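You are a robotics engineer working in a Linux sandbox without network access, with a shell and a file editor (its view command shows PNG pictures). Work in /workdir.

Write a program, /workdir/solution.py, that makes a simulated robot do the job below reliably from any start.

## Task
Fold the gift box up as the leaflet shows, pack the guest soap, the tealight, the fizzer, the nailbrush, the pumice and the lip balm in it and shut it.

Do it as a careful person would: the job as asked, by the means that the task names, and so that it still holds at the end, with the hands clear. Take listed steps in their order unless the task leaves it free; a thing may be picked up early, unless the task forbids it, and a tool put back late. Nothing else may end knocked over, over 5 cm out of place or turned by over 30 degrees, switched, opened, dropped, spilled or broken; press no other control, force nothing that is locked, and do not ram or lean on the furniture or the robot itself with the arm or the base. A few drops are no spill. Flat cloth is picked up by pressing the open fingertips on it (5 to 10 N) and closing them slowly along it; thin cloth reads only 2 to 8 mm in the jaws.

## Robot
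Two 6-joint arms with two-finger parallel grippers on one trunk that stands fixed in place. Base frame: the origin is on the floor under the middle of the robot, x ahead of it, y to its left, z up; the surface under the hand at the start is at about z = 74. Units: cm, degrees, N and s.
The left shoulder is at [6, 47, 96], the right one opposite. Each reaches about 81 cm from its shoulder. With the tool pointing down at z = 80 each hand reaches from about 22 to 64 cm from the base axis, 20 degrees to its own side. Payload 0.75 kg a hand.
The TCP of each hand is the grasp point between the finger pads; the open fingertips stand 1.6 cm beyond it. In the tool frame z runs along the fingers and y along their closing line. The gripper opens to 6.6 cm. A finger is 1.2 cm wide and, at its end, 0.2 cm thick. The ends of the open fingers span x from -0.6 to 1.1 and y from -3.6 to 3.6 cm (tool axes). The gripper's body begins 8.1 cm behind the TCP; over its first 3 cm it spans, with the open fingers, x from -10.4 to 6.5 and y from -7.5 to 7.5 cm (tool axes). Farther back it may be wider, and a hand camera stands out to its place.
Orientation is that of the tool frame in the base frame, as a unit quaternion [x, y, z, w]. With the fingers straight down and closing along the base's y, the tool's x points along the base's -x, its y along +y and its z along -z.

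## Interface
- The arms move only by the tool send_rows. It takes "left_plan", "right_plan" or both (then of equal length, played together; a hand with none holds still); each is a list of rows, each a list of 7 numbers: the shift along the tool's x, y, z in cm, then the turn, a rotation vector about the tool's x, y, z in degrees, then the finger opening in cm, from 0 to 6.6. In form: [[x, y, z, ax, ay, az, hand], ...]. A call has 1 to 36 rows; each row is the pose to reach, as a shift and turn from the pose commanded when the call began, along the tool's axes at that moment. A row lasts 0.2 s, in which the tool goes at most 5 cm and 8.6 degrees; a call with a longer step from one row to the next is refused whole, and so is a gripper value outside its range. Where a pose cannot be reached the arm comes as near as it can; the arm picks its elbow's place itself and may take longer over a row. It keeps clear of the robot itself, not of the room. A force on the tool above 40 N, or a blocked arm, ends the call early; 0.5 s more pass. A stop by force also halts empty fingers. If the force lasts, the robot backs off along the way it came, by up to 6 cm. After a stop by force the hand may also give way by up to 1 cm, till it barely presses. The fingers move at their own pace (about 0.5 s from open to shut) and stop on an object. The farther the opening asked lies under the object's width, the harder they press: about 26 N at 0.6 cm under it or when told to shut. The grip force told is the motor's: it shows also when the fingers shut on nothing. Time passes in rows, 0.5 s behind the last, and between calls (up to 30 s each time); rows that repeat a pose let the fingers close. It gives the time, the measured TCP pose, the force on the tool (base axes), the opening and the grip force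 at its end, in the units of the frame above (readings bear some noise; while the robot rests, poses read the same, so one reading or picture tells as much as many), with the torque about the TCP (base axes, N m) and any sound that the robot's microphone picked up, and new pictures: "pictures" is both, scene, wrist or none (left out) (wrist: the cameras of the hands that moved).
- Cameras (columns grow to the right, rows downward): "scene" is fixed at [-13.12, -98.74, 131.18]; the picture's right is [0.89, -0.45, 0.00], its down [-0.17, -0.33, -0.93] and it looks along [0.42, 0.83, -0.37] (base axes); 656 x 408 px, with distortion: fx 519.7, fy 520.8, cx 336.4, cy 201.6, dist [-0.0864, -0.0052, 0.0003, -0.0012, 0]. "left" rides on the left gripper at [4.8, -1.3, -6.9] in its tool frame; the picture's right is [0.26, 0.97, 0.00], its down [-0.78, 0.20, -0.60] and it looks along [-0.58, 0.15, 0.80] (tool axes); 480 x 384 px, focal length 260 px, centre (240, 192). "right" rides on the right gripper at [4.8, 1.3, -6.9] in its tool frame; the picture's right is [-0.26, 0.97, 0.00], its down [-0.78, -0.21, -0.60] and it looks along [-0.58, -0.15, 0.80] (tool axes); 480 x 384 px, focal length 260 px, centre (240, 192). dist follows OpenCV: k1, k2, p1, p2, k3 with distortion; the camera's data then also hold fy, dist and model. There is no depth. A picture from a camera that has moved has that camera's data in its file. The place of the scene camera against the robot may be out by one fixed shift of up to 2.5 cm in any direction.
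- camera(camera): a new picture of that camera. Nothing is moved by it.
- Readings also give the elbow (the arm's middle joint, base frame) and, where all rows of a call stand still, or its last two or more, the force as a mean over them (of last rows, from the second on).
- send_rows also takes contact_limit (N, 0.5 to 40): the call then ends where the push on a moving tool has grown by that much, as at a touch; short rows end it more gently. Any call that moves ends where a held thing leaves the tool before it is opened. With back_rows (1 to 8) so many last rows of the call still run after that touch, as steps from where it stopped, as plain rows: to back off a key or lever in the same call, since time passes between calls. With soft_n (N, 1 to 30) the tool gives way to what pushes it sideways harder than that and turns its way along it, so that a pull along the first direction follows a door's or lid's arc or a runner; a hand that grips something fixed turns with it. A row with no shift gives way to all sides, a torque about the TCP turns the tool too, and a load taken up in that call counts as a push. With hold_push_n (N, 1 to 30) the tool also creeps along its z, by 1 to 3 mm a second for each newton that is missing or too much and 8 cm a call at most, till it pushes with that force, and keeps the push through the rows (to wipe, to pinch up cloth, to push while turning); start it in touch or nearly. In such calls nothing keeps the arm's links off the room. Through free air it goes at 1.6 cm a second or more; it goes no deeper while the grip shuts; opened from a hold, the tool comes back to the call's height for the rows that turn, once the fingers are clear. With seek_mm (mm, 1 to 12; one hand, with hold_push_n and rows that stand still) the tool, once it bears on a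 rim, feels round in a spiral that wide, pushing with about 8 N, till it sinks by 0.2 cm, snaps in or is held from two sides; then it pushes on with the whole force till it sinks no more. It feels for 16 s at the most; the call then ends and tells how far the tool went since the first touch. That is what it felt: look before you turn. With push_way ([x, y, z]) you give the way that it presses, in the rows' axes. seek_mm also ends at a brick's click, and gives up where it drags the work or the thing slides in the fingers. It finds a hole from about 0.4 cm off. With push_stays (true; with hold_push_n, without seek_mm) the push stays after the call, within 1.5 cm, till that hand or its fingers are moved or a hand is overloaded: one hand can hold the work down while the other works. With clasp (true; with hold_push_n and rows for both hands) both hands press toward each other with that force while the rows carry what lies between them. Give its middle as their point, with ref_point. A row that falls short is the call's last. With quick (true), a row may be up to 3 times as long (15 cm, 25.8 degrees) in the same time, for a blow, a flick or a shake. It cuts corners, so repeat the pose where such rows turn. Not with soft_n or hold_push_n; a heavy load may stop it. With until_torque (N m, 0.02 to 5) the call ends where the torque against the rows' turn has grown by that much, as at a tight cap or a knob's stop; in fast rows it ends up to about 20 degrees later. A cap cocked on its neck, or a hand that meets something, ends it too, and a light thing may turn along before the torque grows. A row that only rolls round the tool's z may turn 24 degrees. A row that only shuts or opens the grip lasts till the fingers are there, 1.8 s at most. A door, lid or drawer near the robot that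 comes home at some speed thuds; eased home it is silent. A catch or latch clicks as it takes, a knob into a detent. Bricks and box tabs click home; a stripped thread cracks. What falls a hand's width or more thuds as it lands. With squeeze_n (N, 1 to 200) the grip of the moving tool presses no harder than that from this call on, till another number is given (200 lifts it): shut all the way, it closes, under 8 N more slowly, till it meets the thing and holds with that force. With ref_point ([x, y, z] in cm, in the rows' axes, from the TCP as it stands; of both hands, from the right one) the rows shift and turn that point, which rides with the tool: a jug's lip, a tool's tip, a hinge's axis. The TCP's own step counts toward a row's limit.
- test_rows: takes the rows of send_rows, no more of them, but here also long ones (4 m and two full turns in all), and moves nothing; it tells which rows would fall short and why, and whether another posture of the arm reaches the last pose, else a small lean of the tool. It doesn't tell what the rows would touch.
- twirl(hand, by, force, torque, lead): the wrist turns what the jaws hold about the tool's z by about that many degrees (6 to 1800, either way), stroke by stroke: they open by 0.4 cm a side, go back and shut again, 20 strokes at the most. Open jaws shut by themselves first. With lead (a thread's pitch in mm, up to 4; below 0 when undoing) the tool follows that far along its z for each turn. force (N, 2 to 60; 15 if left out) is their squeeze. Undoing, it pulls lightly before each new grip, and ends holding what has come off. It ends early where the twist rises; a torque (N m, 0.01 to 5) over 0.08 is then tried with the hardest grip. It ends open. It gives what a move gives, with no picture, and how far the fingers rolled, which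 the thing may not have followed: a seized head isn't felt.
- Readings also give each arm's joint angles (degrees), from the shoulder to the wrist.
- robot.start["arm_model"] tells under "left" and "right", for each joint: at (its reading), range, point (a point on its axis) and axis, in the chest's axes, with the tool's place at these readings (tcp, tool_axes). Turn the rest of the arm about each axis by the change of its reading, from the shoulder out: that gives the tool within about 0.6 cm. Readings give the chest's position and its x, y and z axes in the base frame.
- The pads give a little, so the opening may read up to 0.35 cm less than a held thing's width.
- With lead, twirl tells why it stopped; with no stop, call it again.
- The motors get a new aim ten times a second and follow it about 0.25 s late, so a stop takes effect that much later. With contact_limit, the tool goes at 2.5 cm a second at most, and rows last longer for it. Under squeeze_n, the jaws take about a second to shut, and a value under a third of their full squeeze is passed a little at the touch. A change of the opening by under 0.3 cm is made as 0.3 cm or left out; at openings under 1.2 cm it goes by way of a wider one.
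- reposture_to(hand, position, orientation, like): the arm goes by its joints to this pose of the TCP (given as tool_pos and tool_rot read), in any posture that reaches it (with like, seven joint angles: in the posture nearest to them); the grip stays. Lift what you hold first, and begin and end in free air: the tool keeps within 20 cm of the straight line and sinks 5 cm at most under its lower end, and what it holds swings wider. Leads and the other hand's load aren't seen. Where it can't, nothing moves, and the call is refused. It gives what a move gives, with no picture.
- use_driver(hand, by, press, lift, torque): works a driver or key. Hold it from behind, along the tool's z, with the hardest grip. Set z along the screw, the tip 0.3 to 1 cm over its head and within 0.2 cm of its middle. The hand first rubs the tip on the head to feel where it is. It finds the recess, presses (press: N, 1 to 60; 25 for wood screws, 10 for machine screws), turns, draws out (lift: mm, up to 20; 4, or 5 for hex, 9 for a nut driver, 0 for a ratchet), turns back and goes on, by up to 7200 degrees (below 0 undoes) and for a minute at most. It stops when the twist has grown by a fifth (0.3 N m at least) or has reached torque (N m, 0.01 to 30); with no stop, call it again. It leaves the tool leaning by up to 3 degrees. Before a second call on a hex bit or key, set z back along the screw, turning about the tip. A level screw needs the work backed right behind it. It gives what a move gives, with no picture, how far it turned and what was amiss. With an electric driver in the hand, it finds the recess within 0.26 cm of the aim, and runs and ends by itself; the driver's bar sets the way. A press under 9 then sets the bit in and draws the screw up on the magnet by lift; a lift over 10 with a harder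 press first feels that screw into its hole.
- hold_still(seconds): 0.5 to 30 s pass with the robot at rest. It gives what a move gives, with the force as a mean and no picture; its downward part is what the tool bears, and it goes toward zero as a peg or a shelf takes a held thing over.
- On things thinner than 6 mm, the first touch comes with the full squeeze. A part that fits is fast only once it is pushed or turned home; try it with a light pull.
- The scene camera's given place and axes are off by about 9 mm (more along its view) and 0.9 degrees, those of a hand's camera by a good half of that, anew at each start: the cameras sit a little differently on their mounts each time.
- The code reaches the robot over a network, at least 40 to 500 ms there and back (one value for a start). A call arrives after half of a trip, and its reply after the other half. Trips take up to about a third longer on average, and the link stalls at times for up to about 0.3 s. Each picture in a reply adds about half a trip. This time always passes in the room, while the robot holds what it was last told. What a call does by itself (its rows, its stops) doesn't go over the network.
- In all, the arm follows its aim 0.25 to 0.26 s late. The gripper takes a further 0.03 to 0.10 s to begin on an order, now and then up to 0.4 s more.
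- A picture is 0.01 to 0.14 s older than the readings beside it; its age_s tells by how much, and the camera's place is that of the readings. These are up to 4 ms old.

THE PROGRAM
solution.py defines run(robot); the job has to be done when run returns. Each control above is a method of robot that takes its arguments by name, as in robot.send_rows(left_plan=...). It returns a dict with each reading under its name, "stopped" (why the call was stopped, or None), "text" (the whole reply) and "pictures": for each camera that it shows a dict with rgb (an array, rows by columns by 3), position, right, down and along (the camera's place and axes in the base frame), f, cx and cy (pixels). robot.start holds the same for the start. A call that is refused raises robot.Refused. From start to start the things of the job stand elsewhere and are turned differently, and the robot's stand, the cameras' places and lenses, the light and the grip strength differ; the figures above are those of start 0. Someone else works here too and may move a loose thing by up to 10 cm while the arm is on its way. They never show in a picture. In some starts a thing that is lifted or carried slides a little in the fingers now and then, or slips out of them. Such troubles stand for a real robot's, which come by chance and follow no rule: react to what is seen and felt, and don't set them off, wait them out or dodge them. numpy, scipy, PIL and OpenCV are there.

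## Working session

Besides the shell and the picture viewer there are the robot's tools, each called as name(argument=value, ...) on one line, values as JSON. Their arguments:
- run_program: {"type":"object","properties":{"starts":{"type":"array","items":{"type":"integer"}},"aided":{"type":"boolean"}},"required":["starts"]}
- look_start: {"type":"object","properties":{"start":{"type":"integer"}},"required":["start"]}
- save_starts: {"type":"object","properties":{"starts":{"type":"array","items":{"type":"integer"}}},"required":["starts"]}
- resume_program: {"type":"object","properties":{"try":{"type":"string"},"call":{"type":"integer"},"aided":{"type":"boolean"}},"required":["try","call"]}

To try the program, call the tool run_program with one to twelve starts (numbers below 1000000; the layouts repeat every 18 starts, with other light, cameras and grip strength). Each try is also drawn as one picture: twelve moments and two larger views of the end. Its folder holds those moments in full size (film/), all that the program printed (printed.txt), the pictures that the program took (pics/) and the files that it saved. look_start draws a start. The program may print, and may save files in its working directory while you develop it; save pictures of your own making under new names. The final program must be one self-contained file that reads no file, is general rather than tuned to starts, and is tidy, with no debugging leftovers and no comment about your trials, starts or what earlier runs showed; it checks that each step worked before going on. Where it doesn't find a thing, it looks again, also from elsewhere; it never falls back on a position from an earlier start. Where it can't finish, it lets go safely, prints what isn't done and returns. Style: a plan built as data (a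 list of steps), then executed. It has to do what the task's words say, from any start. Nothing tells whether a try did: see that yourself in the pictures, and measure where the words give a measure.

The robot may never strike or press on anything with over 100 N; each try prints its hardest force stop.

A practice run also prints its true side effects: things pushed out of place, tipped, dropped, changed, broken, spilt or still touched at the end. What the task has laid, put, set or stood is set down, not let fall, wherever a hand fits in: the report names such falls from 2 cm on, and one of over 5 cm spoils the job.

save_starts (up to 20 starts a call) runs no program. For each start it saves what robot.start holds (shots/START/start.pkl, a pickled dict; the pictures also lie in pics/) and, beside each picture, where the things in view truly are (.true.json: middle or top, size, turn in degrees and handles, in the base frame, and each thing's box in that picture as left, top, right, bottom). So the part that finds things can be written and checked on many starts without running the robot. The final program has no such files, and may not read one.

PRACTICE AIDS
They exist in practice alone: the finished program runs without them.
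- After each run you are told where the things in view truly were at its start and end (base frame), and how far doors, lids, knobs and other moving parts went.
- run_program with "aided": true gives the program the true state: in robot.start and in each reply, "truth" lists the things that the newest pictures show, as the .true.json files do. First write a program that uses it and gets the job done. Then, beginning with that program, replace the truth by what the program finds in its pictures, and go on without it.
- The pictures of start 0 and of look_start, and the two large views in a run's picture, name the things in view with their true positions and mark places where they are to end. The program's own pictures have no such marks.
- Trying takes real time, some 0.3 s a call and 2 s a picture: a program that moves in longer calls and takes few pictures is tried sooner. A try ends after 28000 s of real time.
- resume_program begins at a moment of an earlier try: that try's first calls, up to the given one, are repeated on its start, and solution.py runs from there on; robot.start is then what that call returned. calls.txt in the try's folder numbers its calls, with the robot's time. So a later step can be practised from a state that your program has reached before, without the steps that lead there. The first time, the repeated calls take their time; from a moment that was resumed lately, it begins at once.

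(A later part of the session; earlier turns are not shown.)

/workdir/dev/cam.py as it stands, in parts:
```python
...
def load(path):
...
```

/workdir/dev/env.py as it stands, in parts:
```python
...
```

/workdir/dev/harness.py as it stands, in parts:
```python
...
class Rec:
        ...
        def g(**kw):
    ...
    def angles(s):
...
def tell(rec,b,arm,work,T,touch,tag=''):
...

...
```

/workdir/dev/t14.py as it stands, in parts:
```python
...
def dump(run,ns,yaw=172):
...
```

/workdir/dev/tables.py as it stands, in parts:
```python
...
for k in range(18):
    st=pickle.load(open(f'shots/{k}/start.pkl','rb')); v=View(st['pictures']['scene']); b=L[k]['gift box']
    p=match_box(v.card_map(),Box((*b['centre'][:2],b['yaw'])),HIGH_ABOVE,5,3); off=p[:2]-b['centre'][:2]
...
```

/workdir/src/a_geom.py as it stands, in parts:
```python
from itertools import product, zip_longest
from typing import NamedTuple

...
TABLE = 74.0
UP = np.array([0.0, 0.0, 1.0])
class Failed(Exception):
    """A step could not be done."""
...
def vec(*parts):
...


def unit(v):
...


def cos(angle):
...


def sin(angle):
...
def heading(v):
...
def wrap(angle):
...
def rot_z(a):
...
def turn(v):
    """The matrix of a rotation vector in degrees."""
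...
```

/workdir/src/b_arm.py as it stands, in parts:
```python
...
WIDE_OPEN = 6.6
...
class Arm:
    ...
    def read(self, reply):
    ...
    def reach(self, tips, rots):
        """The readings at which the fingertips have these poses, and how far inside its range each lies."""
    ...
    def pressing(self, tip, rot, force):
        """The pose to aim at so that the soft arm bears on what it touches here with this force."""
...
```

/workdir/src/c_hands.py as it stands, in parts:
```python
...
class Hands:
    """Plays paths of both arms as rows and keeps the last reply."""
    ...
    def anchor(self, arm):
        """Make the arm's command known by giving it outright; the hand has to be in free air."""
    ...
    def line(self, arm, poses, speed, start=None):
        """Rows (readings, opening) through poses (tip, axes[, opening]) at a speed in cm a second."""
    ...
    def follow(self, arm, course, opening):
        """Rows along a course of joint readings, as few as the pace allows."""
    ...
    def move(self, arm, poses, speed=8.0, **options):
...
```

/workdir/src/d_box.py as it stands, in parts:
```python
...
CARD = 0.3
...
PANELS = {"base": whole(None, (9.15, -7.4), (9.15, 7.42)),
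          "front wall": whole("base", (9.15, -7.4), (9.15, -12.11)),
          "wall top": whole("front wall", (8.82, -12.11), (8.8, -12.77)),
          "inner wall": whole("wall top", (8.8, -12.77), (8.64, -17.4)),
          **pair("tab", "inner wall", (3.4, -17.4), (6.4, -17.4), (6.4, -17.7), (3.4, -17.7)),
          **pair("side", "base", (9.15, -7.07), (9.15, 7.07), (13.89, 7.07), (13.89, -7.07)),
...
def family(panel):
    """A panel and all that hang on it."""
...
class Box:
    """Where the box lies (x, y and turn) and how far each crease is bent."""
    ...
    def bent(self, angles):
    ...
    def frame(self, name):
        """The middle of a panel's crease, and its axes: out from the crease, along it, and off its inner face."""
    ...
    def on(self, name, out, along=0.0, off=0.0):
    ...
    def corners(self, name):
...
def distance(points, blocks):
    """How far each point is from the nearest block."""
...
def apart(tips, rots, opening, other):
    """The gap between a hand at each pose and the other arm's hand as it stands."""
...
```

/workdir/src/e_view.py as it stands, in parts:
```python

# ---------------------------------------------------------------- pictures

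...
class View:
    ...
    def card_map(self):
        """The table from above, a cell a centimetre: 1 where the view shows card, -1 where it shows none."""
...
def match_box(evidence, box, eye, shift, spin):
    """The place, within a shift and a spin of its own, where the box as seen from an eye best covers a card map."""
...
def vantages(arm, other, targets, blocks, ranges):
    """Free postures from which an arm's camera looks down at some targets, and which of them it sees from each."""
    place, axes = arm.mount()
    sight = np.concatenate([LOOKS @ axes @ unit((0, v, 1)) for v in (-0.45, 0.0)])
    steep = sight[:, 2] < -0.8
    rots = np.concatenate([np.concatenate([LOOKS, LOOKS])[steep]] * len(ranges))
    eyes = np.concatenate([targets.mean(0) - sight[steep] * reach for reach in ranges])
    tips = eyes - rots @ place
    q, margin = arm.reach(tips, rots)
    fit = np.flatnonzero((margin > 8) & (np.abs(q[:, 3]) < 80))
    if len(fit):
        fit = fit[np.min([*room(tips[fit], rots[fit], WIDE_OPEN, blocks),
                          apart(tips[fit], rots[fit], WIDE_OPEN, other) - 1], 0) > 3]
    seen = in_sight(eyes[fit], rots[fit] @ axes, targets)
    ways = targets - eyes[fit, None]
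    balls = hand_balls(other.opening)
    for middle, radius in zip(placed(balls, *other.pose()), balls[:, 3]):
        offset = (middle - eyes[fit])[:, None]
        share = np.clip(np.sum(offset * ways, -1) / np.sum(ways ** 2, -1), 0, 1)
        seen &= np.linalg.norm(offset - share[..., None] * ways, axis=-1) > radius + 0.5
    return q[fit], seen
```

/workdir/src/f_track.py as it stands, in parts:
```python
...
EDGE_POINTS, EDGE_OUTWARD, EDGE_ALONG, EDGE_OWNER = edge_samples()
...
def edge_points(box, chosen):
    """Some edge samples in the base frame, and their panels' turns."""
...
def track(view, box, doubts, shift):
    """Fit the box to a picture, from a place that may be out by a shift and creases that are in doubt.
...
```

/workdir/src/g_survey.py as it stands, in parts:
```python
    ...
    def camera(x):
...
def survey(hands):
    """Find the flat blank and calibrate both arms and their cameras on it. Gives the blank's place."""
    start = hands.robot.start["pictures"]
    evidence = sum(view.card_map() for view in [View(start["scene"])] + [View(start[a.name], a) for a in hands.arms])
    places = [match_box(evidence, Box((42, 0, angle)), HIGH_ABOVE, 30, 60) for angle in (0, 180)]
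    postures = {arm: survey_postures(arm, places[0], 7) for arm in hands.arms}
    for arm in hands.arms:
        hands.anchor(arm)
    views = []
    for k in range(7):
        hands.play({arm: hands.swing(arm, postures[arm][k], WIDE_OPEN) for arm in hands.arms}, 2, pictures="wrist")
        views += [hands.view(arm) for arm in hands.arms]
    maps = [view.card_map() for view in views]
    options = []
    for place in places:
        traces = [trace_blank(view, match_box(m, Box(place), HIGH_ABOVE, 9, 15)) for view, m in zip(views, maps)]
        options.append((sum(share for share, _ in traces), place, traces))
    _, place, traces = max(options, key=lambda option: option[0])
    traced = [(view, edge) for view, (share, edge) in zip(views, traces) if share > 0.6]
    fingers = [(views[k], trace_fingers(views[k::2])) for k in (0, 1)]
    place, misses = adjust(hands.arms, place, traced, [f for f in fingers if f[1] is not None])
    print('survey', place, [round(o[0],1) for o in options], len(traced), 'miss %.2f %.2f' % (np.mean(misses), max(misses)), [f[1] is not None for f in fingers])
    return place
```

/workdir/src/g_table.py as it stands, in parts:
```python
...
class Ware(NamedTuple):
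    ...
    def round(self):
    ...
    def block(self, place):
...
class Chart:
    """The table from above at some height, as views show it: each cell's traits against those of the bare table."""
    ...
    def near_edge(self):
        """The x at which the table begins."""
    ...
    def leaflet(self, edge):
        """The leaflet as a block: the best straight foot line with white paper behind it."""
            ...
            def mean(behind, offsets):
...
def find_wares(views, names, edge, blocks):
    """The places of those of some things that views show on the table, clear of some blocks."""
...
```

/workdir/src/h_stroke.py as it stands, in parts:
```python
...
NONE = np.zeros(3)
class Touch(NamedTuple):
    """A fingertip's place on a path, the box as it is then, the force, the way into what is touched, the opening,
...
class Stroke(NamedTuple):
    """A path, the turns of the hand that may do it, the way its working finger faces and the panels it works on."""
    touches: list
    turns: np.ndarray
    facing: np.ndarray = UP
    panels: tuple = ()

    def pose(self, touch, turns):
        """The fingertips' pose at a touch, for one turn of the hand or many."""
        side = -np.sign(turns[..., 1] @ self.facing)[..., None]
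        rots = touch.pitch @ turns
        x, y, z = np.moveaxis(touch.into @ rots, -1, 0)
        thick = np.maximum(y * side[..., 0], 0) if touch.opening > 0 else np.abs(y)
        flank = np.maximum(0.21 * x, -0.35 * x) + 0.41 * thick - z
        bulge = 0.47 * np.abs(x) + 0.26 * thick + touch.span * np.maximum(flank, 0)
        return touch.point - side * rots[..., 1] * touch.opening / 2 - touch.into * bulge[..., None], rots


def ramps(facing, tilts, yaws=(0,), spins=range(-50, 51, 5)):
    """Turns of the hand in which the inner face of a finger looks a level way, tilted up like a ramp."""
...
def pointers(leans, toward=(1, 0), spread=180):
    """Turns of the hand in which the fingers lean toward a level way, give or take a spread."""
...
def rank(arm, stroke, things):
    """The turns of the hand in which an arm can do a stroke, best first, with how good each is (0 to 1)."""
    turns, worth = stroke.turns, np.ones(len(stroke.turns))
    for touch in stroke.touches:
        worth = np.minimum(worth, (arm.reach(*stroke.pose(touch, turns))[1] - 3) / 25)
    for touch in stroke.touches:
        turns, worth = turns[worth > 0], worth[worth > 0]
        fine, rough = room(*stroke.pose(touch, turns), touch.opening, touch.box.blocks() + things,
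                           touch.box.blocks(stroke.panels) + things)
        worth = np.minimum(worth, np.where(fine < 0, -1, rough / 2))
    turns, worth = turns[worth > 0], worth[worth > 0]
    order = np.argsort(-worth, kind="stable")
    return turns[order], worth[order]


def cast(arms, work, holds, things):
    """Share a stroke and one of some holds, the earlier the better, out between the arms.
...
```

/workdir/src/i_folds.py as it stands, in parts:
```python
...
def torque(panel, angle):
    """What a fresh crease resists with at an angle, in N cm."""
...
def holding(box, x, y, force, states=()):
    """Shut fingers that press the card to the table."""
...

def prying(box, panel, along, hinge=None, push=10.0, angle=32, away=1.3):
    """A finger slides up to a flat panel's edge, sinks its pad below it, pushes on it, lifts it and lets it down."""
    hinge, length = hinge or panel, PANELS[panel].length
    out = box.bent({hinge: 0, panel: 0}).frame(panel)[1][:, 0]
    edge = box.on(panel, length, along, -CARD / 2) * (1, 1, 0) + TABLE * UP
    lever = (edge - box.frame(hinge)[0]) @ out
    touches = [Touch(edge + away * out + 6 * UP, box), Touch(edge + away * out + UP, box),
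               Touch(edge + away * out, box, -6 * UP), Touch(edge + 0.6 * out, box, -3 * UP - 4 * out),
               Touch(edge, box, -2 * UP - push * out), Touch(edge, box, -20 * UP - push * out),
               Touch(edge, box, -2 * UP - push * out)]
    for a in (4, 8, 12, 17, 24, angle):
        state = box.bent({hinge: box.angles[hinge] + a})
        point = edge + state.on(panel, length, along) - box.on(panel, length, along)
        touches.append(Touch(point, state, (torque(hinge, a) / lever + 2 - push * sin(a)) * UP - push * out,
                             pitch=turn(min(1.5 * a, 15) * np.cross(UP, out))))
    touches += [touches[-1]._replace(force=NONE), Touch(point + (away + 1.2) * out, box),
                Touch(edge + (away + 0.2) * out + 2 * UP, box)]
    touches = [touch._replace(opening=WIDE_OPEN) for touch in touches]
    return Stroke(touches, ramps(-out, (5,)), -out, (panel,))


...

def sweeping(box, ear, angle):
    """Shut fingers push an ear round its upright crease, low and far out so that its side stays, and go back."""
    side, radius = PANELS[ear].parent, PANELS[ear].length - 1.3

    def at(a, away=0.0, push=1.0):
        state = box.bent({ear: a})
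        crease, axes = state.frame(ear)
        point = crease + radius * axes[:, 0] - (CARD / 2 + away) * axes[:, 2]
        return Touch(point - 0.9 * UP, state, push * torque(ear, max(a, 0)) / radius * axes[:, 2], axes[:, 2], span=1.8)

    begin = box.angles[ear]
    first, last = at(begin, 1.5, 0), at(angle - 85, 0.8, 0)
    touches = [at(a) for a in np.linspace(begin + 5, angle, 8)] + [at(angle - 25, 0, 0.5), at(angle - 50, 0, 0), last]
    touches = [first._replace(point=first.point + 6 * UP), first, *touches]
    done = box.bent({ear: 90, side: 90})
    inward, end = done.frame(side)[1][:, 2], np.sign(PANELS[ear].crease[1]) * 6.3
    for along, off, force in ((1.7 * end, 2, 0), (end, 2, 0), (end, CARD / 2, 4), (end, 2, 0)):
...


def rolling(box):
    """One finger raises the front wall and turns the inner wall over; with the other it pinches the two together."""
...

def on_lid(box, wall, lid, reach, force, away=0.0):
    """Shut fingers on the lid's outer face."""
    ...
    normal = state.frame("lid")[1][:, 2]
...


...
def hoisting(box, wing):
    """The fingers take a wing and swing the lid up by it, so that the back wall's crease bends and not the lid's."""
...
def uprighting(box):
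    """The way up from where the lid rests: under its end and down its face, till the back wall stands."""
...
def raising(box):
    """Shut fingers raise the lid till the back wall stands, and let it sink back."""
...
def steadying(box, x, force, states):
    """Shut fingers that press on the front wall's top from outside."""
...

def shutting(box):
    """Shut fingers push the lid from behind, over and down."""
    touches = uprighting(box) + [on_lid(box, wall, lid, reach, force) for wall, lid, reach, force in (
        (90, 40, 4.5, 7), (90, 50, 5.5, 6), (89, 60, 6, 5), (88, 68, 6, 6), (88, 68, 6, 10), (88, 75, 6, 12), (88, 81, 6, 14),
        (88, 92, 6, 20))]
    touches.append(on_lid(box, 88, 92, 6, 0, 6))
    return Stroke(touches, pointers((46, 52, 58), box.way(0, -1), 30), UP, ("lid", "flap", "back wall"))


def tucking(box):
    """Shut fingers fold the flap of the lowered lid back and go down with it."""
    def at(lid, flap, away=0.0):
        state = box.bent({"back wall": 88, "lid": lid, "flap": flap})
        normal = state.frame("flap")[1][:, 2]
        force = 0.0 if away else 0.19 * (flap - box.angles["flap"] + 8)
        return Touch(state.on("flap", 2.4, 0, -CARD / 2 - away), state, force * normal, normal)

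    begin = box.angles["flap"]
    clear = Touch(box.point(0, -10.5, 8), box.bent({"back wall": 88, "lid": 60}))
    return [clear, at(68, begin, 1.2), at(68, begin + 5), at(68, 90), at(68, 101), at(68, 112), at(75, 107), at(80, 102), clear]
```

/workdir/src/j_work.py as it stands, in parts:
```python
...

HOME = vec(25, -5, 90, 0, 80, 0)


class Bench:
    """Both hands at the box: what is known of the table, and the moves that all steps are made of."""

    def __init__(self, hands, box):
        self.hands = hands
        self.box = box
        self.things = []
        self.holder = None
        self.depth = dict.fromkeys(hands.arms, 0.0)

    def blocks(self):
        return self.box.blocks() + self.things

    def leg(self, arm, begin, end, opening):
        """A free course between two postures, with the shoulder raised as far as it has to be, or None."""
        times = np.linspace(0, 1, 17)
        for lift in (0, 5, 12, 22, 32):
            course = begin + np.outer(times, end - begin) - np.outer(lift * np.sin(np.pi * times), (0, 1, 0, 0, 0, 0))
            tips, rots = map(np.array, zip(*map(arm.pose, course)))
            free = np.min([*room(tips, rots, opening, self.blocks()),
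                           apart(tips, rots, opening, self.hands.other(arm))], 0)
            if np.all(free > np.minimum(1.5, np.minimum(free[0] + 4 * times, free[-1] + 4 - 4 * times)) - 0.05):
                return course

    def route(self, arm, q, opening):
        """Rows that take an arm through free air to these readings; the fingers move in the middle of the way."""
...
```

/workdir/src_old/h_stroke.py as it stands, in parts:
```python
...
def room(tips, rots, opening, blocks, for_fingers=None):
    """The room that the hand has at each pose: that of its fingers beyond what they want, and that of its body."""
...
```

View /workdir/v/a.png

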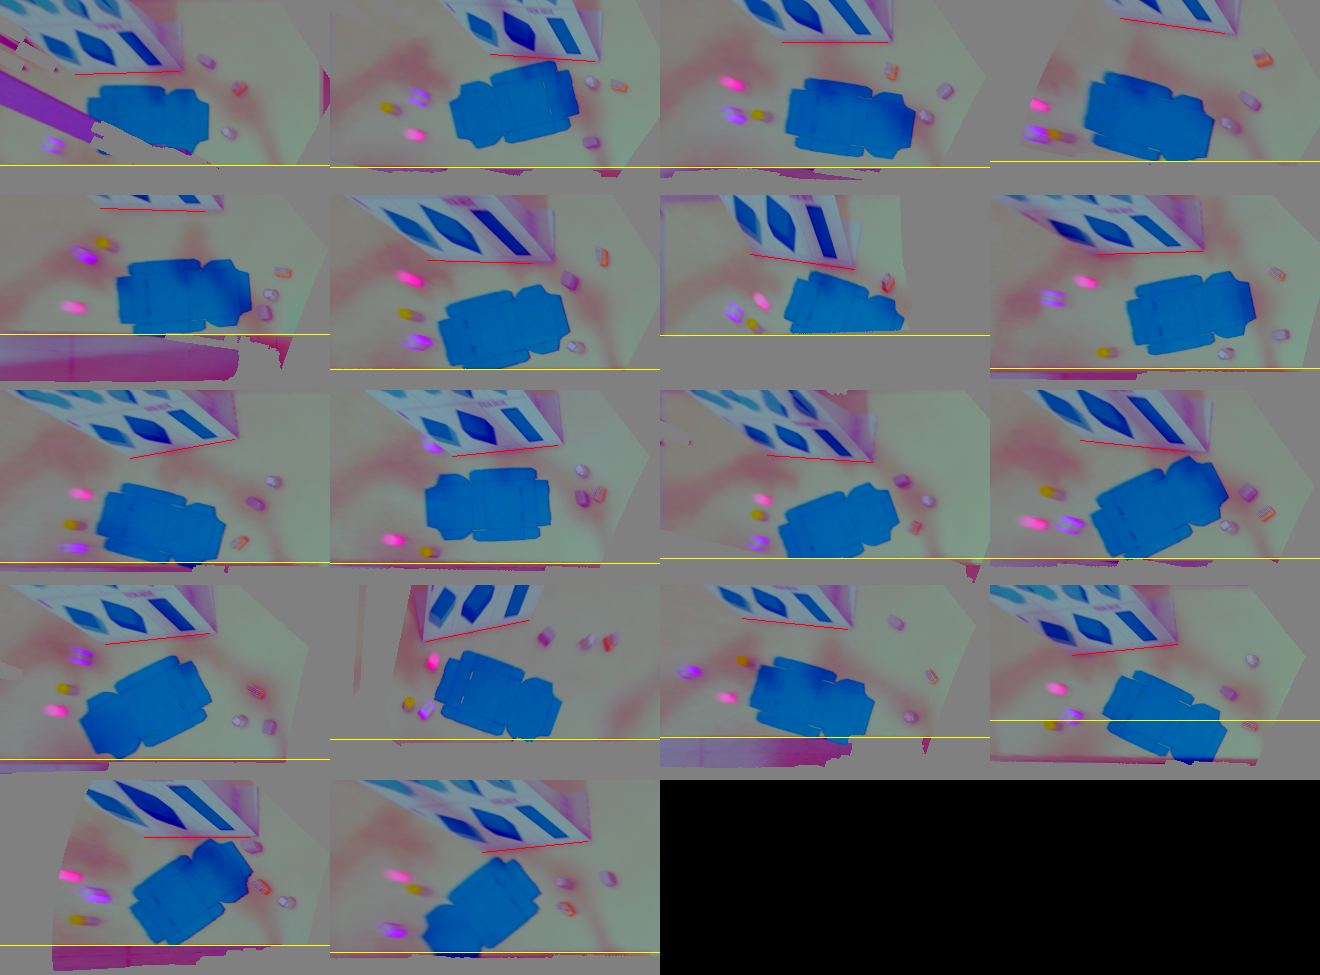

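```bash
cd /workdir; python - <<'E'
import pickle,glob,collections
T=pickle.load(open('dev/tables.pkl','rb'))
for k in (6,15): T[k]=(22.5,T[k][1])
pickle.dump(T,open('dev/tables.pkl','wb'))
c=collections.Counter()
for f in glob.glob('runs/*/log.pkl'):
    try: L=pickle.load(open(f,'rb'))
    except Exception: continue
    for e in L:
        r=e['reply']
        if r.get('stopped'): c[str(r['stopped'])[:150]]+=1
        for l in r.get('text','').split('\n'):
            if l.startswith('heard'): c[l]+=1
for k,v in c.most_common(14): print(v,k)
print(sorted(L[-1]['reply'].keys()))
E
cat dev/t21.py | head -40
```

```text
2 heard: click, click
1 stopped in row 3 (left hand): the held thing left the tool; the commanded pose is now the measured one
1 stopped in row 15 (left hand): the force on the tool passed its limit at 40 N (the readings are from after the stop); the commanded pose is now the me
1 stopped in row 6 (right hand): the force on the tool passed its limit at 49 N (the readings are from after the stop); the commanded pose is now the me
1 stopped in row 7 (left hand): the arm was blocked (hand on something outside); the commanded pose is now the measured one
1 stopped in row 3 (right hand): the force on the tool passed its limit at 40 N (the readings are from after the stop); the commanded pose is now the me
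1 stopped in row 4 (right hand): the force on the tool passed its limit at 40 N (the readings are from after the stop); the commanded pose is now the me
1 stopped in row 7 (left hand): the force on the tool passed its limit at 40 N (the readings are from after the stop); the commanded pose is now the mea
['chest axes', 'chest position', "left joints allow a turn about the tool's z of", 'left_elbow', 'left_finger_force', 'left_joint angles', 'left_opening', 'left_tool_pos', 'left_tool_rot', 'left_wrist_force', 'left_wrist_torque', "right joints allow a turn about the tool's z of", 'right_elbow', 'right_finger_force', 'right_joint angles', 'right_opening', 'right_tool_pos', 'right_tool_rot', 'right_wrist_force', 'right_wrist_torque', 'stopped', 'text', 'time', 'truth']
import os
os.environ['OMP_NUM_THREADS']=os.environ['OPENBLAS_NUM_THREADS']='1'
exec(open('/workdir/dev/env.py').read())
import time,itertools
from multiprocessing import Pool
arms=ideal_arms()
def steps(place):
    box=Box(place); S={}
    def pb(p,along,angle):
        w=prying(box,p,along); w2=bending(box.bent({p:12}),p,along,angle); return w._replace(touches=w.touches+w2.touches)
    for s,sx in (('right',1),('left',-1)):
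        S[s[0]+'S']=pb(s+' side',0,155),[holding(box,-sx*a,0,24) for a in (3,6)]
        box=box.bent({s+' side':90,s+' front ear':-33,s+' back ear':-33})
    for s,sx in (('right',1),('left',-1)):
        S[s[0]+'FE']=sweeping(box,s+' front ear',155),[holding(box,-sx*x,y,15) for x,y in ((2,2),(4,4),(0,5))]
        box=box.bent({s+' front ear':86})
    S['pry']=prying(box,'inner wall',0,'front wall',8),[holding(box,0,y,20) for y in (4,6)]
    box=box.bent({'front wall':8})
    S['roll']=rolling(box),[holding(box,0,y,22) for y in (1,3,5)]
    box=box.bent({'front wall':90,'wall top':90,'inner wall':90})
    for s,sx in (('right',1),('left',-1)):
        S[s[0]+'BE']=sweeping(box,s+' back ear',155),[holding(box,-sx*a,-b,15) for a,b in ((2,2),(4,3),(0,3))]
        box=box.bent({s+' back ear':92})
    for s,sx in (('right',1),('left',-1)):
        S[s[0]+'W']=pb(s+' wing',-1.5,168),[holding(box,-sx*a,b,22) for a,b in ((3,17),(3,14),(0,13))]
        box=box.bent({s+' wing':96})
    S['flap']=pb('flap',0,118),[holding(box,0,b,22) for b in (15,13.5)]
    box=box.bent({'flap':70})
    S['hoist']=hoisting(box,'right wing'),[holding(box,0,y,18) for y in (0,-2,2)]
    box=box.bent({'back wall':23})
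    S['raise']=raising(box),[holding(box,0,y,18) for y in (0,-2,2)]
    box=box.bent({'back wall':42,'lid':10}); w=shutting(box)
    S['shut']=w,[steadying(box,0,18,[s.box for s in w.touches[-9:-6]])]
    return S
def f(place):
    return place,{k:(lambda r:(r[0],r[1].name[0] if r[1] else '-'))(cast(arms,w,h,[])) for k,(w,h) in steps(place).items()}
if __name__=='__main__':
    P=list(itertools.product(range(34,50,2),(-10,-5,0,5,10),(150,165,180,195,210)))
    with Pool(2) as p: R=dict(p.map(f,P,4))
    pickle.dump(R,open('/workdir/dev/feas.pkl','wb'))
```

```bash
cd /workdir; python - <<'E'
def sub(f,a,b,n=1):
    s=open(f).read(); assert a in s,(f,a); open(f,'w').write(s.replace(a,b) if n==0 else s.replace(a,b,n))
sub('src/h_stroke.py','''    """A path, the turns of the hand that may do it, the way its working finger faces and the panels it works on."""''',
'''    """A path, the turns of the hand that may do it, the way its working finger faces (none if both work alike),
    the panels it works on, and by how much the fingers may be short of room."""''')
sub('src/h_stroke.py','''    panels: tuple = ()
''','''    panels: tuple = ()
    slack: float = 1e-3
''')
sub('src/h_stroke.py','''        worth = np.minimum(worth, np.where(fine < 0, -1, rough / 2))''','''        worth = np.minimum(worth, np.minimum((fine / stroke.slack + 1) / 2, rough / 2))''')
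sub('src/e_view.py','''"""Free postures from which an arm's camera looks down at some targets, and which of them it sees from each."""''',
 '''"""Free postures from which an arm's camera looks down at some targets, its places, and the targets it sees."""''')
sub('src/e_view.py','return q[fit], seen','return q[fit], eyes[fit], seen')
s=open('src/i_folds.py').read()
a=s.index('def prying'); b=s.index('def sweeping')
s=s[:a]+'''def sliding(box, place):
    """Shut fingers press on the middle of the flat blank and draw it over the table."""
    end = box.at(place)
    begin, stop = box.point(0, 5, CARD), end.point(0, 5, CARD)
    pull = 2.5 * unit(stop - begin) - 7 * UP
    return Stroke([Touch(begin + 7 * UP, box), Touch(begin + 0.7 * UP, box), Touch(begin, box, -7 * UP),
                   Touch(begin, box, pull), Touch(stop, end, pull), Touch(stop, end, -7 * UP),
                   Touch(stop + 0.7 * UP, end), Touch(stop + 7 * UP, end)], pointers((20, 30, 38)))


def carrying(box, side, place):
    """The fingers take a standing side and lead the box over the table."""
    def at(share, opening, out=2.4):
        spin = share * wrap(place[2] - box.place[2])
        state = box.at((*(box.place + share * (place - box.place))[:2], box.place[2] + spin))
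        return Touch(state.on(side, 2.4) + (out - 2.4) * UP, state, opening=opening, pitch=rot_z(spin))

    touches = [at(0, 3, 8), at(0, 3), *(at(share, 0.01) for share in np.linspace(0, 1, 5)), at(1, 3), at(1, 3, 8)]
    return Stroke(touches, ramps(box.way(1, 0), (0,), spins=range(-40, 41, 5)), NONE, (side,))


def prying(box, panel, along, hinge, push, overhang):
    """A finger slides up to a flat panel's edge, sinks its pad below it, pushes on it, lifts it and lets it down.
    Where the edge hangs over that of the table, the finger sinks without being pressed."""
    length, away = PANELS[panel].length, 1.3
    out = box.bent({hinge: 0, panel: 0}).frame(panel)[1][:, 0]
    edge = box.on(panel, length, along, -CARD / 2) * (1, 1, 0) + TABLE * UP
    lever = (edge - box.frame(hinge)[0]) @ out
    down, sink = (5, 5) if overhang else (2, 20)
    touches = [Touch(edge + away * out + 6 * UP, box), Touch(edge + away * out + UP, box),
               Touch(edge + away * out, box, -6 * UP), Touch(edge + 0.6 * out, box, -(down + 1) * UP - 4 * out),
               *(Touch(edge, box, -force * UP - push * out) for force in (down, sink, down))]
    for a in (4, 8, 12, 17, 24, 32):
        state = box.bent({hinge: box.angles[hinge] + a})
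        point = edge + state.on(panel, length, along) - box.on(panel, length, along)
        touches.append(Touch(point, state, (torque(hinge, a) / lever + 4 - down - push * sin(a)) * UP - push * out,
                             pitch=turn(min(1.5 * a, 15) * np.cross(UP, out))))
    touches += [touches[-1]._replace(force=NONE), Touch(point + (away + 1.2) * out, box),
                Touch(edge + (away + 0.2) * out + 2 * UP, box)]
    touches = [touch._replace(opening=WIDE_OPEN) for touch in touches]
    return Stroke(touches, ramps(-out, (5,)), -out, (panel,))


def bending(box, panel, along, angle):
    """A finger gets under a panel's raised edge, carries it up and over, and goes back."""
    length, begin = PANELS[panel].length, box.angles[panel]
    out = box.bent({panel: 0}).frame(panel)[1][:, 0]

    def at(a, share=1.0):
        state = box.bent({panel: a})
        normal = state.frame(panel)[1][:, 2]
        if a < 90:
            point = state.on(panel, length, along, -CARD / 2)
            return Touch(point - UP * min(1.5, point[2] - TABLE - 0.1), state, share * torque(panel, a) / length * normal)
        return Touch(state.on(panel, length - 1.5, along, -CARD / 2), state,
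                     share * torque(panel, a) / (length - 1.2) * normal, normal)

    under = at(min(begin, 89), 0).point
    start = [Touch(under + 1.5 * out + 6 * UP, box), Touch(under + 1.5 * out, box), Touch(under, box, -5 * out)]
    over = [at(a) for a in (30, 45, 60, 75) if a > begin + 5] + [at(a) for a in np.linspace(90, angle, 5)]
    back = [at(angle - 25, 0.5), at(angle - 50, 0.2), at(angle - 80, 0), at(angle - 100, 0)]
    back.append(back[-1]._replace(point=back[-1].point + 5 * UP))
    touches = [touch._replace(opening=WIDE_OPEN) for touch in start + over + back]
    return Stroke(touches, ramps(-out, (8, 14, 20, 28), (0, -12, 12)), -out, (panel,))


'''+s[b:]
a=s.index('def on_lid')
s=s[:a]+'''def locking(box):
    """The fingers shut on the doubled front wall, take it higher up, push its tabs home and press on its top."""
    def at(z, opening, force=0.0):
        return Touch(box.point(0, opening / 2 - 7.15, z), box, -force * UP, opening=opening)

    top = box.point(0, -6.85, 5.1)
    return [at(0.4, 0.01), at(0.4, 1.6), at(2.2, 1.6), at(2.2, 0.01), at(2, 0.01, 8), at(2, 0.01, 14), at(2, 0.01, 20),
            at(1.6, 0.01), at(1.6, 2.4), at(7.5, 2.4), Touch(top + 2 * UP, box), Touch(top, box, -8 * UP),
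            Touch(top, box, -16 * UP), Touch(top + 5 * UP, box)]


'''+s[a:]
a=s.index('def shutting')
s=s[:a]+'''def shutting(box):
    """Shut fingers push the lid from behind, over and down."""
    touches = uprighting(box) + [on_lid(box, 90, lid, reach, force) for lid, reach, force in (
        (40, 4.5, 7), (50, 5.5, 6), (60, 6, 5), (70, 6, 7), (75, 6, 7), (79, 6, 7), (85, 6, 12), (92, 6, 20))]
    touches.append(on_lid(box, 90, 92, 6, 0, 6))
    return Stroke(touches, pointers((46, 52, 58), box.way(0, -1), 30), UP, ("lid", "flap", "back wall"))


def tucking(box):
    """Shut fingers fold back the flap of the lowered lid and go down with it."""
    def at(lid, flap, reach, force, away=0.0):
        state = box.bent({"back wall": 90, "lid": lid, "flap": flap})
        normal = state.frame("flap")[1][:, 2]
        return Touch(state.on("flap", reach, 0, -CARD / 2 - away), state, force * normal, normal)

    lid, flap = box.angles["lid"], box.angles["flap"]
    return [Touch(box.point(0, -10.5, 8.5), box), at(lid, flap, 3, 0, 1.2), at(lid, flap, 3, 0),
            *(at(lid, angle, 3, 0.1 * (angle - 66)) for angle in (80, 90, 100, 108, 112)),
            at(70, 110, 2.6, 4), at(75, 107, 2.2, 4), at(79, 104, 1.6, 4)]


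def handling(box, ware, place, floor, opening):
    """The fingers come down round a thing on a floor; they close across it, whichever way the hand leans."""
    point = vec(*place[:2], floor + 0.35)
    turns = ramps(rot_z(place[2])[:, 1], (0,), range(0, 360, 15) if ware.round else (0, 180), range(0, 41, 10))
    return Stroke([Touch(point + rise * UP, box, opening=opening) for rise in (8.5, 3, 0)], turns, NONE, (), 0.5)
'''
open('src/i_folds.py','w').write(s)

s=open('src/j_work.py').read()
a=s.index('HOME = '); b=s.index('    def leg(')
s=s[:a]+'''HOME = vec(25, -5, 90, 0, 80, 0)
UNCHARTED = vec(72, 0, 88), np.eye(3), vec(14, 40, 14)


class Bench:
    """Both hands at the box: what is known of the table, and the moves that all steps are made of."""

    def __init__(self, hands):
        self.hands = hands
        self.box = None
        self.doubts = dict.fromkeys(PANELS, 0.0)
        self.edge = 38.0
        self.leaflet = UNCHARTED
        self.wares = {}
        self.packed = {}
        self.holder = None
        self.depth = dict.fromkeys(hands.arms, 0.0)

    def things(self, without=None):
        """What stands on the table beside the box, as blocks."""
        return [self.leaflet] + [WARES[name].block(place) for name, place in self.wares.items() if name != without]

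    def blocks(self, spare=0.0):
        return [(middle, axes, half + spare) for middle, axes, half in self.box.blocks() + self.things()]

    # ------------------------------------------------------------ through free air

'''+s[b:]
a=s.index('    def leg(')
s=s[:a]+'''    def leg(self, arm, begin, end, opening, blocks):
        """A free course between two postures, with the shoulder raised as far as it has to be, or None."""
        times = np.linspace(0, 1, 17)
        for lift in (0, 5, 12, 22, 32):
            course = begin + np.outer(times, end - begin) - np.outer(lift * np.sin(np.pi * times), (0, 1, 0, 0, 0, 0))
            tips, rots = map(np.array, zip(*map(arm.pose, course)))
            free = np.min([*room(tips, rots, opening, blocks), apart(tips, rots, opening, self.hands.other(arm))], 0)
            if np.all(free > np.minimum(1.5, np.minimum(free[0] + 4 * times, free[-1] + 4 - 4 * times)) - 0.05):
                return course

    def route(self, arm, q, opening, spare):
        """Rows that take an arm through free air to these readings; the fingers move in the middle of the way."""
        blocks = self.blocks(spare)

        def ways_out(joints, gap):
            """Courses that lead from a posture into freer air."""
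            yield [joints[None]]
            tip, rot = arm.pose(joints)
            for way in (6 * UP, -7 * rot[:, 2], 6 * UP - 8 * rot[:, 2], 14 * UP, 16 * UP - 12 * rot[:, 2]):
                there, margin = arm.reach(tip + way, rot)
                first = self.leg(arm, joints, there, gap, blocks) if margin > 0 else None
                if first is not None:
                    yield [first]
                    second = self.leg(arm, there, np.append(HOME[:5], there[5]), gap, blocks)
                    if second is not None:
                        yield [first, second]

        ends = [], []
        for options in zip_longest(ways_out(arm.aim, arm.opening), ways_out(q, opening)):
            for side, option in enumerate(options):
                if option is None:
                    continue
                ends[side].append(option)
                for out, back in product(*([option] if k == side else ends[k] for k in (0, 1))):
                    middle = self.leg(arm, out[-1][-1], back[-1][-1], max(opening, arm.opening), blocks)
                    if middle is not None:
                        parts = ([(course, arm.opening) for course in out] + [(middle, opening)]
                                 + [(course[::-1], opening) for course in back[::-1]])
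                        return [row for course, gap in parts if len(course) > 1
                                for row in self.hands.follow(arm, course, gap)]
        raise Failed("the %s hand finds no free way" % arm.name)

    def play(self, plans, rest=0, **options):
        if not self.hands.play(plans, rest, **options):
            raise Failed(self.hands.reply["stopped"] or "a hand fell short of its path")

    def travel(self, arm, q, opening, spare=0.0, picture=False):
        self.hands.anchor(arm)
        self.play({arm: self.route(arm, q, opening, spare)}, 2 * picture, pictures="wrist" if picture else None)

    def park(self, arm):
        if np.abs(arm.aim - HOME)[:5].max() > 1:
            self.travel(arm, np.append(HOME[:5], arm.aim[5]), arm.opening)

    def withdraw(self, arm):
        """Open the fingers on what they hold and lift the hand out, the way that has the most room."""
        opening = max(arm.opening, min(arm.gap + 1, WIDE_OPEN) if arm.gap > 0.12 else 0)
        tip, rot = arm.pose()
        options = [(sum(min(room(tip + share * way, rot, opening, self.blocks())) for share in (0.3, 0.6, 1)), k, way)
                   for k, way in enumerate((6 * UP, -6 * rot[:, 2], 4 * UP - 3 * rot[:, 2], *(4 * UP + 3 * np.cross(UP, w)
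                                            for w in (rot[:, 0], -rot[:, 0], rot[:, 1], -rot[:, 1]))))
                   if arm.reach(tip + way, rot)[1] > 0]
        arm.steady = False
        if options and min(room(tip, rot, opening, self.blocks())) < 3:
            self.hands.move(arm, [(tip, rot, opening)] * 3 + [(tip + max(options)[2], rot)], 5, squeeze_n=200)

    def recover(self):
        """Bring both hands into free air, the holding one last."""
        for arm in sorted(self.hands.arms, key=lambda a: a.steady):
            self.withdraw(arm)
        self.holder = None

    # ------------------------------------------------------------ keeping the box in sight

    def expect(self, angles, doubt):
        self.box = self.box.bent(angles)
        self.doubts |= dict.fromkeys(angles, doubt)

    def glance(self, arm, search=False):
        """Follow the box in the picture that an arm's camera has now. Says whether it fits."""
        view = self.hands.view(arm)
        box, doubts, share = track(view, self.box, self.doubts, 0.7)
        if share < 0.5 and search:
            place = match_box(view.card_map(), self.box, view.camera[0], 13, 45)
            box, doubts, share = track(view, self.box.at(place), self.doubts, 1.2)
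        if share >= 0.5:
            self.box, self.doubts = box, {name: doubt and max(doubt, 2.0) for name, doubt in doubts.items()}
        return share >= 0.5

    def look(self, *panels):
        """Look at the box, from elsewhere if need be, till it is made out and the angles of some panels are known."""
        arms = [self.hands.other(self.holder[0])] if self.holder else self.hands.arms
        used = []
        for _ in range(4):
            targets = np.concatenate([self.box.corners(name) for name in ("base", *panels)])
            options = []
            for arm in arms:
                q, eyes, seen = vantages(arm, self.hands.other(arm), targets, self.blocks(), (25, 32, 39))
                worth = seen.mean(1) - 0.002 * np.abs(q - arm.aim).max(1)
                for name in panels:
                    sight = self.box.on(name, PANELS[name].length) - eyes
                    worth += 15 * np.abs(sight @ self.box.frame(name)[1][:, 0]) / np.sum(sight ** 2, 1) / len(panels)
                for eye in used:
                    worth -= np.exp(-np.linalg.norm(eyes - eye, axis=1) / 10)
                options += [(worth.max(), arm, q[worth.argmax()], eyes[worth.argmax()])] if len(q) else []
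            if not options:
                break
            _, arm, q, eye = max(options, key=lambda option: option[0])
            used.append(eye)
            self.travel(arm, q, WIDE_OPEN, picture=True)
            if self.glance(arm, search=True) and all(self.doubts[name] < 5 for name in panels):
                return
        raise Failed("the box is not made out")

    def scout(self, arm, targets, count, ranges):
        """Views from which an arm's camera covers some points of the table."""
        q, _, seen = vantages(arm, self.hands.other(arm), targets, self.blocks(), ranges)
        wanted = np.ones(len(targets))
        for _ in range(min(count, len(q))):
            k = (seen @ wanted / len(targets) - 0.0006 * np.abs(q - arm.aim).max(1)).argmax()
            self.travel(arm, q[k], WIDE_OPEN, picture=True)
            wanted[seen[k]] *= 0.2
            seen[np.abs(q - q[k]).max(1) < 25] = False
            yield self.hands.view(arm)

    # ------------------------------------------------------------ in touch

    def aim(self, arm, stroke, turn_of_hand, touch):
        tip, rot = stroke.pose(touch, turn_of_hand)
        return *arm.pressing(tip + self.depth[arm] * UP, rot, touch.force), touch.opening

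    def run(self, arm, stroke, turn_of_hand, touches, speed=5.0, rest=1, **options):
        """Play touches of a stroke, while the holding hand leans against their level push."""
        plans = {arm: []}
        for touch in touches:
            rows = self.hands.line(arm, [self.aim(arm, stroke, turn_of_hand, touch)], speed, (plans[arm] or [None])[-1])
            plans[arm] += rows
            if self.holder and self.holder[0] is not arm:
                other, hold, held = self.holder
                press = hold.touches[-1]
                press = press._replace(force=press.force - touch.force * (0.6, 0.6, 0))
                begin = plans.setdefault(other, [])[-1][0] if plans.get(other) else other.aim
                end = other.reach(*self.aim(other, hold, held, press)[:2])[0]
                plans[other] += [(begin + (end - begin) * (k + 1) / len(rows), other.opening) for k in range(len(rows))]
        self.play({mover: rows for mover, rows in plans.items()
                   if mover is arm or max(np.abs(q - mover.aim).max() for q, _ in rows) > 0.15}, rest, **options)

    def miss(self, arm, stroke, touch):
        """How far the fingertip is from where a touch wants it."""
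        tip, rot = arm.pose()
        return tip - self.depth[arm] * UP - stroke.pose(touch, touch.pitch.T @ rot)[0]

    def drive(self, arm, stroke, turn_of_hand, touches):
        """Play touches one by one and adapt the push so that the fingertip keeps up."""
        extra = 0.0
        for k, touch in enumerate(touches + touches[-1:] * 3):
            way = unit(touch.force)
            self.run(arm, stroke, turn_of_hand, [touch._replace(force=touch.force + extra * way)], 6.0, 0)
            lag = -self.miss(arm, stroke, touch) @ way
            if k >= len(touches) - 1 and lag < 0.25:
                break
            give = (arm.pose(arm.joints + arm.give(arm.joints) @ way)[0] - arm.pose()[0]) @ way
            extra = np.clip(extra + 0.6 * lag / give, -0.7 * np.linalg.norm(touch.force), 14)

    def enter(self, arm, stroke, turn_of_hand, **options):
        first = stroke.touches[0]
        self.travel(arm, arm.reach(*stroke.pose(first, turn_of_hand))[0], first.opening, **options)

    def let_go(self):
        """The holding hand leaves the box."""
        if self.holder:
            arm, hold, turn_of_hand = self.holder
            arm.steady, self.holder = False, None
            self.run(arm, hold, turn_of_hand, [hold.touches[-2], hold.touches[-3], hold.touches[0]], 8, 0)
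        self.depth = dict.fromkeys(self.hands.arms, 0.0)

    # ------------------------------------------------------------ bringing the box to where the hands can work

    def can_go(self, place):
        """Whether the box stays on the table and off the other things, at a place and on its way there."""
        rim = (edge_points(self.box, np.arange(0, len(EDGE_POINTS), 4))[0] - self.box.point(0, 0))
        step = vec(*(place - self.box.place)[:2], wrap(place[2] - self.box.place[2]))
        gaps = [distance(rim @ rot_z(share * step[2]).T + self.box.point(0, 0) + share * step * (1, 1, 0),
                         self.things()).min() for share in np.linspace(0, 1, 7)]
        return place[0] > self.edge + 6.5 and min(gaps) >= min(gaps[0], 1.0)

    def ferry(self, place):
        """The best worth, arm, stroke and turn of the hand with which the box is taken to a place."""
        sides = [side for side in ("right side", "left side") if self.box.angles[side] > 75]
        options = [(0.0, None, None, None)]
        for arm, stroke in product(self.hands.arms, [carrying(self.box, side, place) for side in sides]
                                   or [sliding(self.box, place)]):
            turns, worth = rank(arm, stroke, self.things())
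            options += [(worth[0], arm, stroke, turns[0])] if len(turns) else []
        return max(options, key=lambda option: option[0])

    def station(self, worth_at, liked):
        """A place that the box can be taken to, near a liked one, that is worth more than the present one, or None.
        The liked one is given for a lid toward the robot's right."""
        here, flat = self.box.place, max(self.box.angles["right side"], self.box.angles["left side"]) <= 75
        places = np.array(list(product(np.arange(34, 52, 1.5), np.arange(-15, 16, 2.5), np.arange(140, 221, 10.0))))
        costs = np.linalg.norm((places - liked) / (2, 5, 12), axis=1)
        if cos(here[2]) > 0:
            places = places * (1, -1, -1) + (0, 0, 180)
        if flat:
            costs[np.abs(wrap(places[:, 2] - here[2])) > np.abs(wrap(places[:, 2] - here[2])).min()] = np.inf
            places[:, 2] = here[2]
        costs += 0.3 * np.linalg.norm(wrap(places - here) / (2, 5, 12), axis=1)
        costs[np.linalg.norm(wrap(places - here) / (1, 1, 5), axis=1) < 1] = np.inf
        best, tried = (worth_at(self.box) + 0.03, None), 0
        while best[0] < 0.33 and tried < 40 and np.isfinite(costs.min()):
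            place = places[costs.argmin()]
            costs[costs.argmin()] = np.inf
            if self.can_go(place):
                tried += 1
                worth = worth_at(self.box.at(place))
                if worth > best[0] and self.ferry(place)[0] > 0.1:
                    best = worth, place
                costs += (0.8 if worth < 0.1 else 0.2) * np.exp(-np.sum((wrap(places - place) / (2, 5, 12)) ** 2, 1))
        return best[1]

    def shift(self, place):
        _, arm, stroke, turn_of_hand = self.ferry(place)
        self.park(self.hands.other(arm))
        self.enter(arm, stroke, turn_of_hand)
        touches = stroke.touches
        self.run(arm, stroke, turn_of_hand, touches[1:2], 8, 0)
        self.run(arm, stroke, turn_of_hand, touches[2:3], 3, 3)
        begin = arm.pose()[0]
        try:
            self.run(arm, stroke, turn_of_hand, touches[3:-2], 4, 2)
        finally:
            done = np.linalg.norm(arm.pose()[0] - begin) / (np.linalg.norm(touches[-3].point - touches[2].point) + 1e-6)
            self.box = self.box.at(place if done > 0.8 else self.box.place + done * wrap(place - self.box.place))
        self.run(arm, stroke, turn_of_hand, touches[-2:-1], 3, 2)
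        self.run(arm, stroke, turn_of_hand, touches[-1:], 8, 0)
        self.look()

    def settle(self, worth_at, liked):
        """Leave the box where it is if the place is worth enough, else take it to a better one."""
        self.let_go()
        for enough in (0.25, 0.15, 0.1):
            place = None if worth_at(self.box) >= enough else self.station(worth_at, liked)
            if place is None:
                return
            self.shift(place)

    def prepare(self, make, liked):
        """Bring the box to where the stroke and a hold that make gives can be done, put the hold on and bring the
        working hand to its start. Gives that arm and its turn."""
        @cache
        def shared(box):
            work, holds = make(box)
            holds = [hold for hold in holds if hold.touches[-1].point[0] > self.edge + 1]
            return (0, None) if work is None else (*cast(self.hands.arms, work, holds, self.things()), work)

        self.settle(lambda box: shared(box)[0], liked)
        if shared(self.box)[1] is None:
            raise Failed("no way is found for the hands")
        _, arm, turn_of_hand, held, hold, work = shared(self.box)
        other, planned = self.hands.other(arm), self.box.place
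        self.park(arm)
        self.enter(other, hold, held)
        self.run(other, hold, held, hold.touches[-3:-2], 10)
        self.run(other, hold, held, hold.touches[-2:], 3)
        self.holder, other.steady = (other, hold, held), True
        self.enter(arm, work, turn_of_hand, picture=True)
        if not self.glance(arm):
            self.look()
            self.enter(arm, work, turn_of_hand)
        if np.linalg.norm(wrap(self.box.place - planned) / (2, 2, 10)) > 1:
            raise Failed("the box has moved")
        return arm, turn_of_hand
'''
open('src/j_work.py','w').write(s)
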